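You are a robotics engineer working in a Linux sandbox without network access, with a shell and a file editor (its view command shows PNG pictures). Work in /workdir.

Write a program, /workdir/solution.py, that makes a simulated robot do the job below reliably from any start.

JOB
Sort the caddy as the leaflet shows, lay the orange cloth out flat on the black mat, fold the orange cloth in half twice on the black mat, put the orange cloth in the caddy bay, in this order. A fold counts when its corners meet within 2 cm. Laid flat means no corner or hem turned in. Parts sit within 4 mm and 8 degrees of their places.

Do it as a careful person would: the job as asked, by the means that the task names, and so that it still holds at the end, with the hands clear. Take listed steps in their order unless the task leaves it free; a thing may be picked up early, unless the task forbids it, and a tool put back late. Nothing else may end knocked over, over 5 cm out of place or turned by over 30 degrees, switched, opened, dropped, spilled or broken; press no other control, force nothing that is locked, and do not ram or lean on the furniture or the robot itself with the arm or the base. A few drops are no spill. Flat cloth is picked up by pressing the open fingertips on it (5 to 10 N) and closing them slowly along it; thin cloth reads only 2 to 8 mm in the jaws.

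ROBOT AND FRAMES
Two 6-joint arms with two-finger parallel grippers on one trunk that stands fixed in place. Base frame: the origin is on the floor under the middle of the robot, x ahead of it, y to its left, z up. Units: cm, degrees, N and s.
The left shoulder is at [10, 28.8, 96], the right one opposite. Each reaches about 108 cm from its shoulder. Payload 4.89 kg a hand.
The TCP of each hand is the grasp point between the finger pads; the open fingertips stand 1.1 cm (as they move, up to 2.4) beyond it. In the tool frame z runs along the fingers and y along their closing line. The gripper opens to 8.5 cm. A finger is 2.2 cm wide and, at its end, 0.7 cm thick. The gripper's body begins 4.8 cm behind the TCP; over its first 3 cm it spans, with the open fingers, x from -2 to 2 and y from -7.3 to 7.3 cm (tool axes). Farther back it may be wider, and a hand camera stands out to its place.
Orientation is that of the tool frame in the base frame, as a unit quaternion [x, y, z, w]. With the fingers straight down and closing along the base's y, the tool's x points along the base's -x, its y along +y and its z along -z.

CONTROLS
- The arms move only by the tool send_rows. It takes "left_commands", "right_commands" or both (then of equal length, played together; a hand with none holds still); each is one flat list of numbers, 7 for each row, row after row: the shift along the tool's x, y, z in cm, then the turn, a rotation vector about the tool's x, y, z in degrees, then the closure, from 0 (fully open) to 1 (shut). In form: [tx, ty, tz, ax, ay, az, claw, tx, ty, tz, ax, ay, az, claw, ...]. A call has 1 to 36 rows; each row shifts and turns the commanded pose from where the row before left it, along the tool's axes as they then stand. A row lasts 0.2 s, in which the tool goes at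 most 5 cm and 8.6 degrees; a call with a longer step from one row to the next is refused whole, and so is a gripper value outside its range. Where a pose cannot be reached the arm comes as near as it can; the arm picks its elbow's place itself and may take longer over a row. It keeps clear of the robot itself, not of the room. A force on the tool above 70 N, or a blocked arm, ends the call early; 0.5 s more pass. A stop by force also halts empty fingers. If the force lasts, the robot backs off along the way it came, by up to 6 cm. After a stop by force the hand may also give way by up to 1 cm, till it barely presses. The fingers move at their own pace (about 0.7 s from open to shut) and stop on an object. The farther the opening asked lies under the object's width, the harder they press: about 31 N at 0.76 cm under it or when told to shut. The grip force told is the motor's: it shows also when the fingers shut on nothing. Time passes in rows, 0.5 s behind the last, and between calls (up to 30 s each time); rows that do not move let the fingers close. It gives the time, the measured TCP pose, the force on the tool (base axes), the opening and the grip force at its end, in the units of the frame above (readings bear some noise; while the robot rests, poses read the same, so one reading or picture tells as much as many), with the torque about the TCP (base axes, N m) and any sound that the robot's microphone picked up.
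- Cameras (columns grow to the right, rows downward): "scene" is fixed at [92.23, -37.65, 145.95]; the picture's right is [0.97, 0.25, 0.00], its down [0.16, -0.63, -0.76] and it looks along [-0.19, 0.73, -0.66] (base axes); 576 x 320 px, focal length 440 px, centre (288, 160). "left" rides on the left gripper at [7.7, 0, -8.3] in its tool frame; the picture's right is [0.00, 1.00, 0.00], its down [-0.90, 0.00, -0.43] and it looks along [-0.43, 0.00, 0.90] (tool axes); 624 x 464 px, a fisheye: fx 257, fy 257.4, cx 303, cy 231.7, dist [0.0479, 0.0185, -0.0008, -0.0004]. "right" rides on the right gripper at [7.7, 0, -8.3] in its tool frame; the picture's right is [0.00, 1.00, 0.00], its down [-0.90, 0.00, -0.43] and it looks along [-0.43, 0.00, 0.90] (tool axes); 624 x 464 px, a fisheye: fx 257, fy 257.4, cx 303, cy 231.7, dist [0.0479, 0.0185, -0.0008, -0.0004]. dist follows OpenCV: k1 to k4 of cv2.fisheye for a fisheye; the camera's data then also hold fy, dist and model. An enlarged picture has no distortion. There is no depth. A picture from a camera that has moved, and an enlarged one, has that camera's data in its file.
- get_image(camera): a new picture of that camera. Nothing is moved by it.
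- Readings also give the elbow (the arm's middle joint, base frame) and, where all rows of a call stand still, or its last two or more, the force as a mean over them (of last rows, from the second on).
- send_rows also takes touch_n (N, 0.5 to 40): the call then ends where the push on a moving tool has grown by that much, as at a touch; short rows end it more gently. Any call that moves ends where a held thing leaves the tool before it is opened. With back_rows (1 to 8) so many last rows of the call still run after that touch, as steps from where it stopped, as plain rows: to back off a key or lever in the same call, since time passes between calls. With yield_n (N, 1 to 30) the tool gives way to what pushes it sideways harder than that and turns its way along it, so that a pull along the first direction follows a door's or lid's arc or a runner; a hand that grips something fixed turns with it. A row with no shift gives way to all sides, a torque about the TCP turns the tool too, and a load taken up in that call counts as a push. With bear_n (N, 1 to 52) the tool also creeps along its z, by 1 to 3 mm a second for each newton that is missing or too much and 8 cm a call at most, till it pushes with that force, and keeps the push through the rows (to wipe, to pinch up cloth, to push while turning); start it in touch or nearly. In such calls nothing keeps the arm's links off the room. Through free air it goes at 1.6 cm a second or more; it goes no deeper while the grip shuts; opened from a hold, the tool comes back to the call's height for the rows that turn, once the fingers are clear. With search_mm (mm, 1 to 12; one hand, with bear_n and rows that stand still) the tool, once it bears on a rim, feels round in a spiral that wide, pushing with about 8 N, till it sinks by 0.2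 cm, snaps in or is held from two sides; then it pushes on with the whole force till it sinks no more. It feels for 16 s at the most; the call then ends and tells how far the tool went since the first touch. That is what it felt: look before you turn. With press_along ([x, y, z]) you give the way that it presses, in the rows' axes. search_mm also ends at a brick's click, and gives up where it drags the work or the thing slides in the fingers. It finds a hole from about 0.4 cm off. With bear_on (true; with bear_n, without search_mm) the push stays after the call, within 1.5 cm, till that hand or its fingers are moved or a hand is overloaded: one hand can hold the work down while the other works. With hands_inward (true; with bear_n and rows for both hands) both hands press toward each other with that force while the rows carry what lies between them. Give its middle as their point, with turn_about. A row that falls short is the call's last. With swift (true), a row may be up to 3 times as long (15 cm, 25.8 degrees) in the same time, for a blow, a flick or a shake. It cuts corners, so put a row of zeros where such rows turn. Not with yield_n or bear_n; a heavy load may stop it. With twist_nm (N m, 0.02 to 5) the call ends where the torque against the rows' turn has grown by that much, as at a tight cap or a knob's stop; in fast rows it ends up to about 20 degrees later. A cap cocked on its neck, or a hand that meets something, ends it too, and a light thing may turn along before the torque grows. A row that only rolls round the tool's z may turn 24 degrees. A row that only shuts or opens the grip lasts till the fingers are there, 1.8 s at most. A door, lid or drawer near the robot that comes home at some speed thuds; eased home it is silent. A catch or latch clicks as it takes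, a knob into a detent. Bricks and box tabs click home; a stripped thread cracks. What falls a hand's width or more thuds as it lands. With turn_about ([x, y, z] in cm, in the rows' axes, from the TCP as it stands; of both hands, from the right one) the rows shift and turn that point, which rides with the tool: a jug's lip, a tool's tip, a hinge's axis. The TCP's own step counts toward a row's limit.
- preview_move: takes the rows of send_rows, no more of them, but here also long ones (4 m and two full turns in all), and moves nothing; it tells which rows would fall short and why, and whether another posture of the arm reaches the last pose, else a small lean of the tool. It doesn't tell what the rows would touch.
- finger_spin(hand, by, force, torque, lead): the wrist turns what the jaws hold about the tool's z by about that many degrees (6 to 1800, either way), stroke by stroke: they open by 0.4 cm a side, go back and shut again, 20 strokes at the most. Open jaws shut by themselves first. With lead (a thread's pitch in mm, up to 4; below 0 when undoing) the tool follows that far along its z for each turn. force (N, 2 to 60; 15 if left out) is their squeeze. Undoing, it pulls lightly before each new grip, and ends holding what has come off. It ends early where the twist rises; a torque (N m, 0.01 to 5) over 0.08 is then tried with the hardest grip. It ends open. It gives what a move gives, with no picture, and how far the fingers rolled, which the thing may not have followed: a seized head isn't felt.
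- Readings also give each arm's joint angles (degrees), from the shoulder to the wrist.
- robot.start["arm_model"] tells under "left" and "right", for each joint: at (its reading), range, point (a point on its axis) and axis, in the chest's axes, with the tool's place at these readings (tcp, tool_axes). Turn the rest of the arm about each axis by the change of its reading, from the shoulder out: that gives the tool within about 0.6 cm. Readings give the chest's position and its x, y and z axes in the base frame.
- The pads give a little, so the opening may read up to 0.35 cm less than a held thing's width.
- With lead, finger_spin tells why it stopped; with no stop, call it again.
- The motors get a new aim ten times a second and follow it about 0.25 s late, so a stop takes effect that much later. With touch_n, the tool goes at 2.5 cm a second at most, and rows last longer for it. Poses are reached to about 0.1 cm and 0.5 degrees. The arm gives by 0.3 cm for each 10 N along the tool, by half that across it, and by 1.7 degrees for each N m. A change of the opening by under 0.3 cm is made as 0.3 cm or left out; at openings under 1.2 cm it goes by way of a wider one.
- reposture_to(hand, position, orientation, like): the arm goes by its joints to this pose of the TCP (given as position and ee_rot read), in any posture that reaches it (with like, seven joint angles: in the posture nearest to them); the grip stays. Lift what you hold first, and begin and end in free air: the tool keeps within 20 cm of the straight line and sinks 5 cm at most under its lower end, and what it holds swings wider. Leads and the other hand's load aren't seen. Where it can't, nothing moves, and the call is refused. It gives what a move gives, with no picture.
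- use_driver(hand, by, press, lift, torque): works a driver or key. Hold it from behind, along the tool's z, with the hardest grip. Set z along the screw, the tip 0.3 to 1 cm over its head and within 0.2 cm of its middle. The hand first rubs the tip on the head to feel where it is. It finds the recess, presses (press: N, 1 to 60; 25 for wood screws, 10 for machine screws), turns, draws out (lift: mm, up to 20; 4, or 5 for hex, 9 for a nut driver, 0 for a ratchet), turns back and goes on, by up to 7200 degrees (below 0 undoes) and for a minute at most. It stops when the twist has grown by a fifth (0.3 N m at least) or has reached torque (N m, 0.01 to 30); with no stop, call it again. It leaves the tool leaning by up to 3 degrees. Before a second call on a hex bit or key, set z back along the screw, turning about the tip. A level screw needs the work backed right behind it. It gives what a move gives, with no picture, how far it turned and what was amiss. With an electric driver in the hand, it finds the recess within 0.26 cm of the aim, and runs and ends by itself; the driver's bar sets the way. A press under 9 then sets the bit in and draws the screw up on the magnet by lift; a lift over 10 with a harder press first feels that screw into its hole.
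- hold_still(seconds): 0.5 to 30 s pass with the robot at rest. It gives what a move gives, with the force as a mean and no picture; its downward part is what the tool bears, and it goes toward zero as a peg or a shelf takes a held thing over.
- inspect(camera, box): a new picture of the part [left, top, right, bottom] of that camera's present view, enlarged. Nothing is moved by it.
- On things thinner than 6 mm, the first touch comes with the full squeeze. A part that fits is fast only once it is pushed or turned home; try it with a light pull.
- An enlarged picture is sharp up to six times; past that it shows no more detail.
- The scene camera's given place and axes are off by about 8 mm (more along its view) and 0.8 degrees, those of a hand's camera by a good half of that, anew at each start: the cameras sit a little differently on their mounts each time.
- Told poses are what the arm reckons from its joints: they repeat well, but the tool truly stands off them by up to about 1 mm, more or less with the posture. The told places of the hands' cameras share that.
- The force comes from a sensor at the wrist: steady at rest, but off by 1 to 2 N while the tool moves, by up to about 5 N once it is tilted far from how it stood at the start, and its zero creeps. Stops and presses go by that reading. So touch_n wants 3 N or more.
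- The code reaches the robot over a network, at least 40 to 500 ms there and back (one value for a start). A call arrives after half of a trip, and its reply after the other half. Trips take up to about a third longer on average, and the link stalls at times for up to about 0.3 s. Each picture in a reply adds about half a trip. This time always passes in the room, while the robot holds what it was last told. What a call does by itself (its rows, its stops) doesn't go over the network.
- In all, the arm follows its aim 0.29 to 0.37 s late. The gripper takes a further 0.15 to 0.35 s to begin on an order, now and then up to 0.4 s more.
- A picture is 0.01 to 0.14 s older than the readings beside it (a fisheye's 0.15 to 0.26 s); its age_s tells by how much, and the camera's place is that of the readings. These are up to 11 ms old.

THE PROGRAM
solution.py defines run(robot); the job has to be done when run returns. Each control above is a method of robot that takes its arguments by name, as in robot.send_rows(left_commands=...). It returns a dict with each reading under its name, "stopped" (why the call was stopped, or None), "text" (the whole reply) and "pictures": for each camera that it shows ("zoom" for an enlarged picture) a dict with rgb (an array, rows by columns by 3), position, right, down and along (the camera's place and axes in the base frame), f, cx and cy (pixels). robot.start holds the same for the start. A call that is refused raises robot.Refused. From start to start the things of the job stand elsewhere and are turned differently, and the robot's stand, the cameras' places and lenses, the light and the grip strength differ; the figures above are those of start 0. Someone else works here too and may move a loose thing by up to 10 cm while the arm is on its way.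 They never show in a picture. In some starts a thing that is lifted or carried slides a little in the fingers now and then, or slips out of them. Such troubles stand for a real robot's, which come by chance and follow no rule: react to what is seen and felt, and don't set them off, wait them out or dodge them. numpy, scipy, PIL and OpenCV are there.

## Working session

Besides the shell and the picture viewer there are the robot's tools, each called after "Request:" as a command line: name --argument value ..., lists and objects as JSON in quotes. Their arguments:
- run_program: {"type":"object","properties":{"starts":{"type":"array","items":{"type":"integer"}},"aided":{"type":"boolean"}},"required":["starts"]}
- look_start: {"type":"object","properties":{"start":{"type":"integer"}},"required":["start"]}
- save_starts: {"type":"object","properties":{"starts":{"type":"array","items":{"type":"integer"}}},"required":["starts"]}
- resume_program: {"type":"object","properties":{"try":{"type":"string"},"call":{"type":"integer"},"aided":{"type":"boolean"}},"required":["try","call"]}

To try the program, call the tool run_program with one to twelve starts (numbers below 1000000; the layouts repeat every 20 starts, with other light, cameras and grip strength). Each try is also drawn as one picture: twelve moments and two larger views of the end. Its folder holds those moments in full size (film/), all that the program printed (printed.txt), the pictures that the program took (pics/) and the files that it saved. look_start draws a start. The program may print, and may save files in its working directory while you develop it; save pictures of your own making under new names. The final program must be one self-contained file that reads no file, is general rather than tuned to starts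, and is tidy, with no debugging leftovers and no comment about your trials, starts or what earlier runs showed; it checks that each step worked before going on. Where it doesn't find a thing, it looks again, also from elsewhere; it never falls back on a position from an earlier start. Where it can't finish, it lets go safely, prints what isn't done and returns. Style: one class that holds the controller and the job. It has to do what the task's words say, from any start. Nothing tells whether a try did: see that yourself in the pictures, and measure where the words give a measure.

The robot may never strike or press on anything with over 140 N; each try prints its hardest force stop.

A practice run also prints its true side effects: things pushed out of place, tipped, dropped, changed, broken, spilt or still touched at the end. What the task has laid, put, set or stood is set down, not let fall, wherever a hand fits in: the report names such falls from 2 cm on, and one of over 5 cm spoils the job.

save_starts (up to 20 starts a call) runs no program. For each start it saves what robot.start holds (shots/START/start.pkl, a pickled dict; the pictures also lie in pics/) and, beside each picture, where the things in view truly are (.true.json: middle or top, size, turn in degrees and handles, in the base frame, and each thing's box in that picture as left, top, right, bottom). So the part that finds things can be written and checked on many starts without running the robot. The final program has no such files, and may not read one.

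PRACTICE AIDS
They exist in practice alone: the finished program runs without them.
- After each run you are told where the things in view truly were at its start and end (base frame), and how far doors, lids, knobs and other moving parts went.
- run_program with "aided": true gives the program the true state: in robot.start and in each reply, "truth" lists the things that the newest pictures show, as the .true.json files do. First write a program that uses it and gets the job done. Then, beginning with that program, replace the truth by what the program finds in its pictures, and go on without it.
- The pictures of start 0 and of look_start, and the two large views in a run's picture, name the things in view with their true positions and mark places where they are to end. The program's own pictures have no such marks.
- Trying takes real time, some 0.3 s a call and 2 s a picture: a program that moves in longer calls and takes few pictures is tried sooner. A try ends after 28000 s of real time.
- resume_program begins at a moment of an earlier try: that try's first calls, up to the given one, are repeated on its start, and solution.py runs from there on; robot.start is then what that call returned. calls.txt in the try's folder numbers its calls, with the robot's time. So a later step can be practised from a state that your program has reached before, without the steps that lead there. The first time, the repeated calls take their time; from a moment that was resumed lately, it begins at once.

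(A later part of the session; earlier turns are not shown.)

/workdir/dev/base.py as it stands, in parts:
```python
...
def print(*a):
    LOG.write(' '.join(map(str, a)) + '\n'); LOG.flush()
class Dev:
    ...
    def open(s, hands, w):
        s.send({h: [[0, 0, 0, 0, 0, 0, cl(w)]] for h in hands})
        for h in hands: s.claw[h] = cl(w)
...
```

```bash
cd /workdir && cmp solution.py runs/074_start84/solution.py && echo same && python3 - <<'E'
import numpy as np,itertools,glob,os,cv2
C={84:[[83.1,10.8,75.1],[83.4,11.5,75.6],[82.7,11.5,74.8],[82.8,11.4,75.0]],85:[[83.4,10.7,75.0],[83.7,11.5,75.8],[83.2,11.6,74.8],[83.3,11.3,74.9]],
86:[[83.2,11.0,75.1],[83.7,11.7,75.7],[83.1,11.6,74.8],[83.0,11.3,74.9]],87:[[82.5,11.3,75.1],[82.7,11.8,75.6],[82.0,11.8,74.8],[82.4,11.8,74.9]],
88:[[83.2,10.9,75.3],[83.5,11.7,75.9],[82.8,11.6,74.8],[83.0,11.6,74.9]],89:[[83.3,10.7,75.0],[83.9,11.5,75.5],[83.3,11.9,74.8],[83.4,11.4,74.9]],
90:[[82.9,11.0,75.1],[83.1,11.7,75.6],[82.8,11.7,74.8],[82.7,11.4,74.9]],91:[[83.2,11.1,75.0],[83.4,11.7,75.9],[83.2,11.6,74.8],[83.3,11.4,74.9]],
92:[[83.6,10.9,75.1],[83.9,11.4,75.8],[83.3,11.6,74.8],[83.5,11.3,74.9]],93:[[83.4,11.0,75.1],[83.6,11.7,75.7],[83.0,11.6,74.8],[83.1,11.4,74.9]]}
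rows=[]
for s,c in C.items():
    c=np.array(c); d='runs/074_start%d'%s
    L=[l.split() for l in open(d+'/calls.txt')]; idx=[int(l[0]) for l in L if l[-1]=='inspect']
    print(s,round(max(np.linalg.norm(a-b) for a,b in itertools.combinations(c,2)),2),len(idx),' '.join(map(str,np.diff(idx))))
    fs=sorted(glob.glob(d+'/pics/*_zoom.png'))[-9:]
    r=[cv2.resize(cv2.imread(f),(150,150),interpolation=cv2.INTER_AREA) for f in fs]
    e=cv2.imread(sorted(glob.glob(d+'/film/*.png'))[-1]); r.append(cv2.resize(e,(240,150),interpolation=cv2.INTER_AREA))
    r=np.hstack(r); cv2.putText(r,str(s),(3,16),0,0.6,(0,255,255),2); rows.append(r)
cv2.imwrite('v/m.png',np.vstack(rows))
E
cat runs/074_start*/printed.txt | sort | uniq -c
```

```text
same
84 1.06 58 3 3 3 3 3 3 3 3 3 3 3 17 3 3 3 14 3 3 3 3 19 3 3 3 16 3 3 3 17 3 3 3 15 3 3 3 29 3 3 3 3 3 3 3 3 8 9 8 8 8 12 17 8 12 3 9 19
85 1.17 57 3 3 3 3 3 3 3 3 3 3 3 17 3 3 3 15 3 3 3 19 3 3 3 17 3 3 3 17 3 3 3 25 3 3 3 19 3 3 3 3 3 3 3 3 8 9 8 8 8 12 17 8 12 3 9 19
86 1.14 60 3 3 3 3 3 3 3 3 3 3 3 17 3 3 3 15 3 3 3 3 19 3 3 3 17 3 3 3 17 3 3 3 15 3 3 3 19 3 3 3 3 3 3 3 3 8 9 8 8 8 8 8 12 17 8 12 3 9 19
87 1.06 58 3 3 3 3 3 3 3 3 3 3 3 17 3 3 3 17 3 3 3 19 3 3 3 16 3 3 3 17 3 3 3 17 3 3 3 19 3 3 3 3 3 3 3 3 8 9 8 8 8 8 12 17 8 12 3 9 19
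88 1.31 57 3 3 3 3 3 3 3 3 3 3 3 15 3 3 3 17 3 3 3 19 3 3 3 27 3 3 3 15 3 3 3 27 3 3 3 19 3 3 3 3 3 3 3 3 8 9 8 8 8 12 17 8 12 3 9 19
89 1.22 59 3 3 3 3 3 3 3 3 3 3 3 17 3 3 3 17 3 3 3 19 3 3 3 17 3 3 3 17 3 3 3 17 3 3 3 19 3 3 3 3 3 3 3 3 8 9 8 8 8 8 8 12 17 8 12 3 9 19
90 0.88 58 3 3 3 3 3 3 3 3 3 3 3 16 3 3 3 16 3 3 3 18 3 3 3 17 3 3 3 15 3 3 3 15 3 3 3 18 3 3 3 3 3 3 3 3 8 9 8 8 8 8 12 17 8 12 3 9 19
91 1.12 57 3 3 3 3 3 3 3 3 3 3 3 17 3 3 3 17 3 3 3 19 3 3 3 17 3 3 3 17 3 3 3 17 3 3 3 18 3 3 3 3 3 3 3 3 8 9 8 8 8 12 17 8 12 3 9 19
92 1.18 59 3 3 3 3 3 3 3 3 3 3 3 17 3 3 3 17 3 3 3 19 3 3 3 17 3 3 3 17 3 3 3 17 3 3 3 19 3 3 3 3 3 3 3 3 8 9 8 8 8 8 8 12 17 8 12 3 9 19
93 1.09 57 3 3 3 3 3 3 3 3 3 3 3 17 3 3 3 17 3 3 3 38 3 3 3 17 3 3 3 17 3 3 3 17 3 3 3 17 3 3 3 3 3 3 3 3 8 9 8 8 8 12 17 8 12 3 9 19
     10 The caddy is sorted, and the folded cloth lies in its bay.
```

View /workdir/v/m.png

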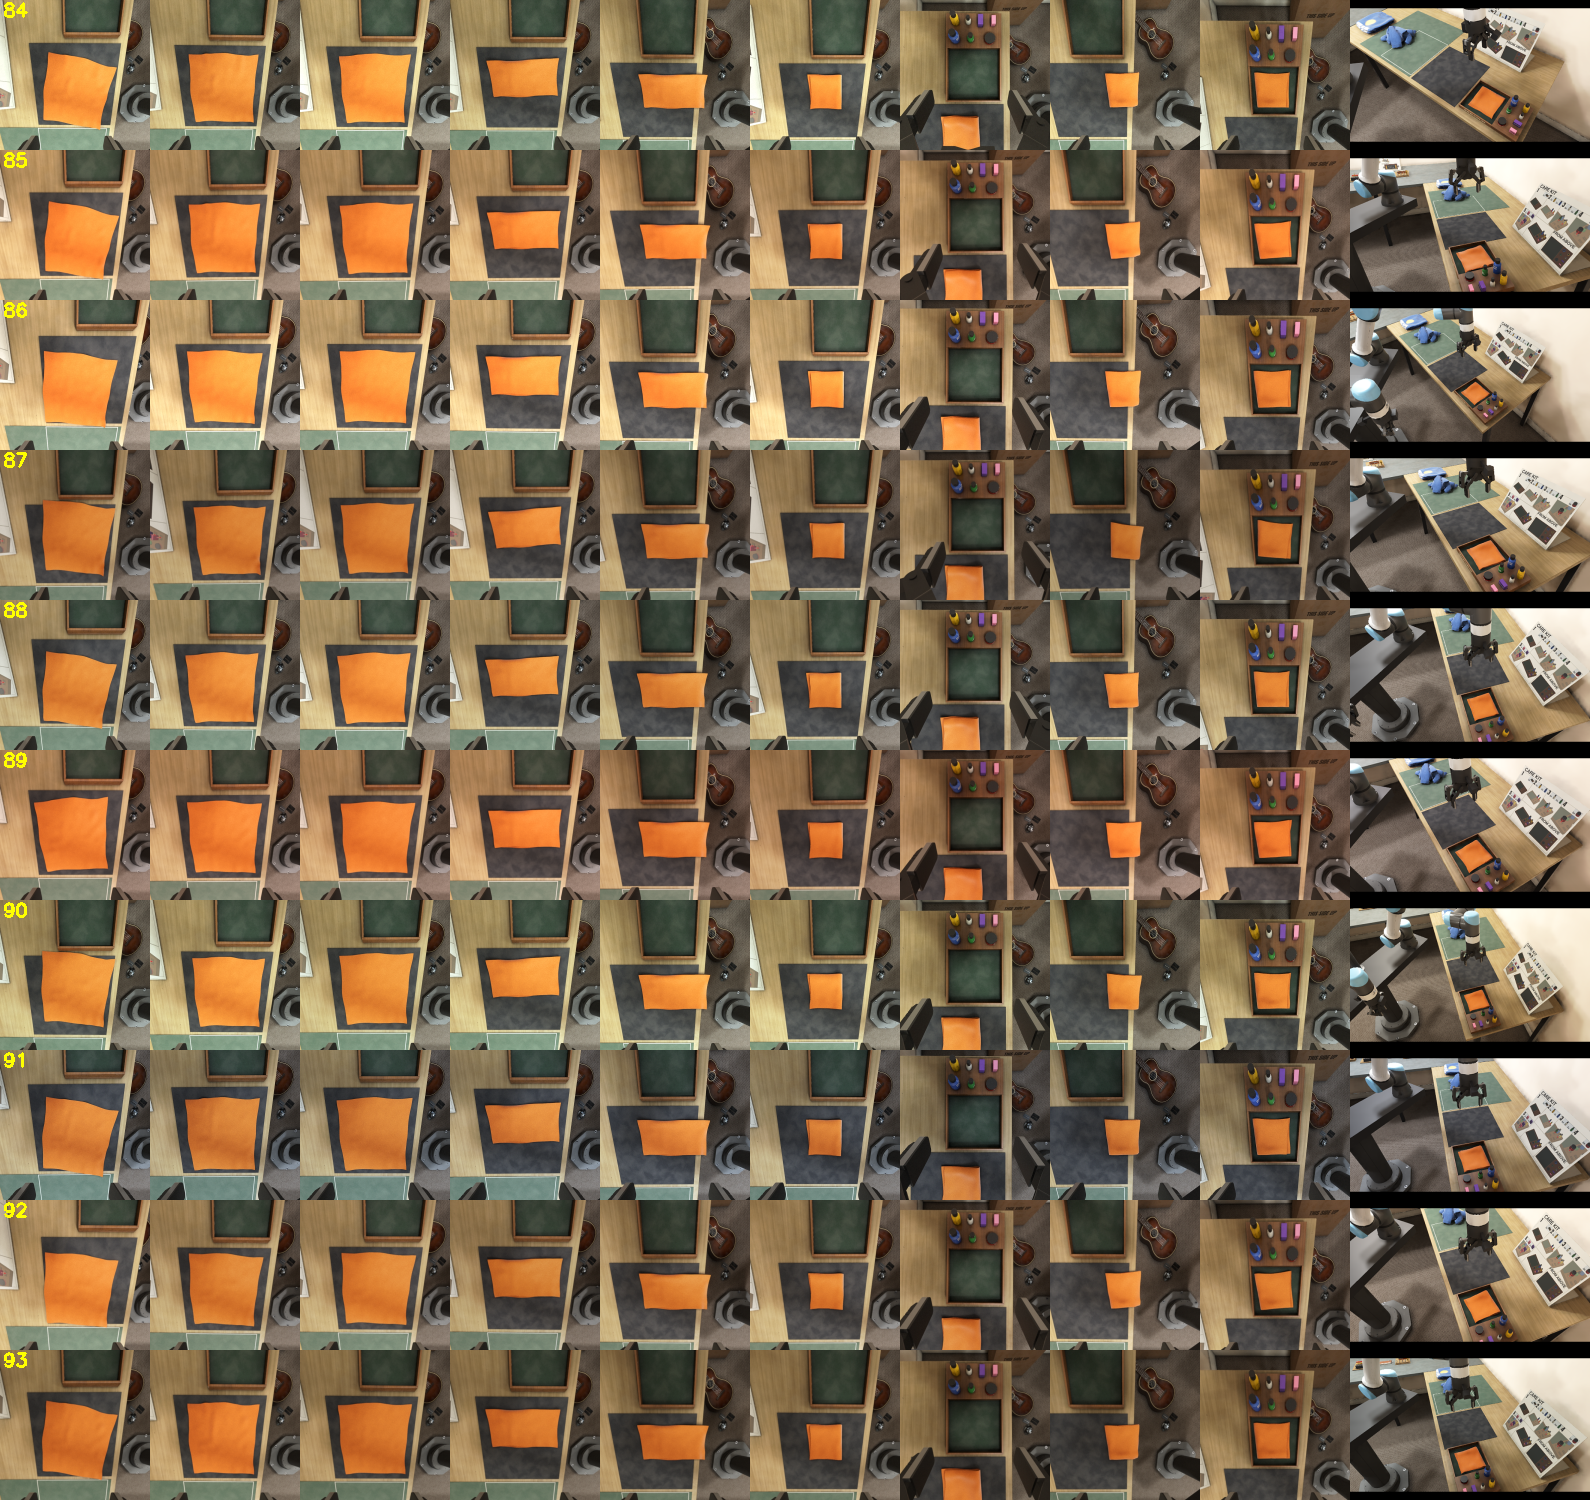

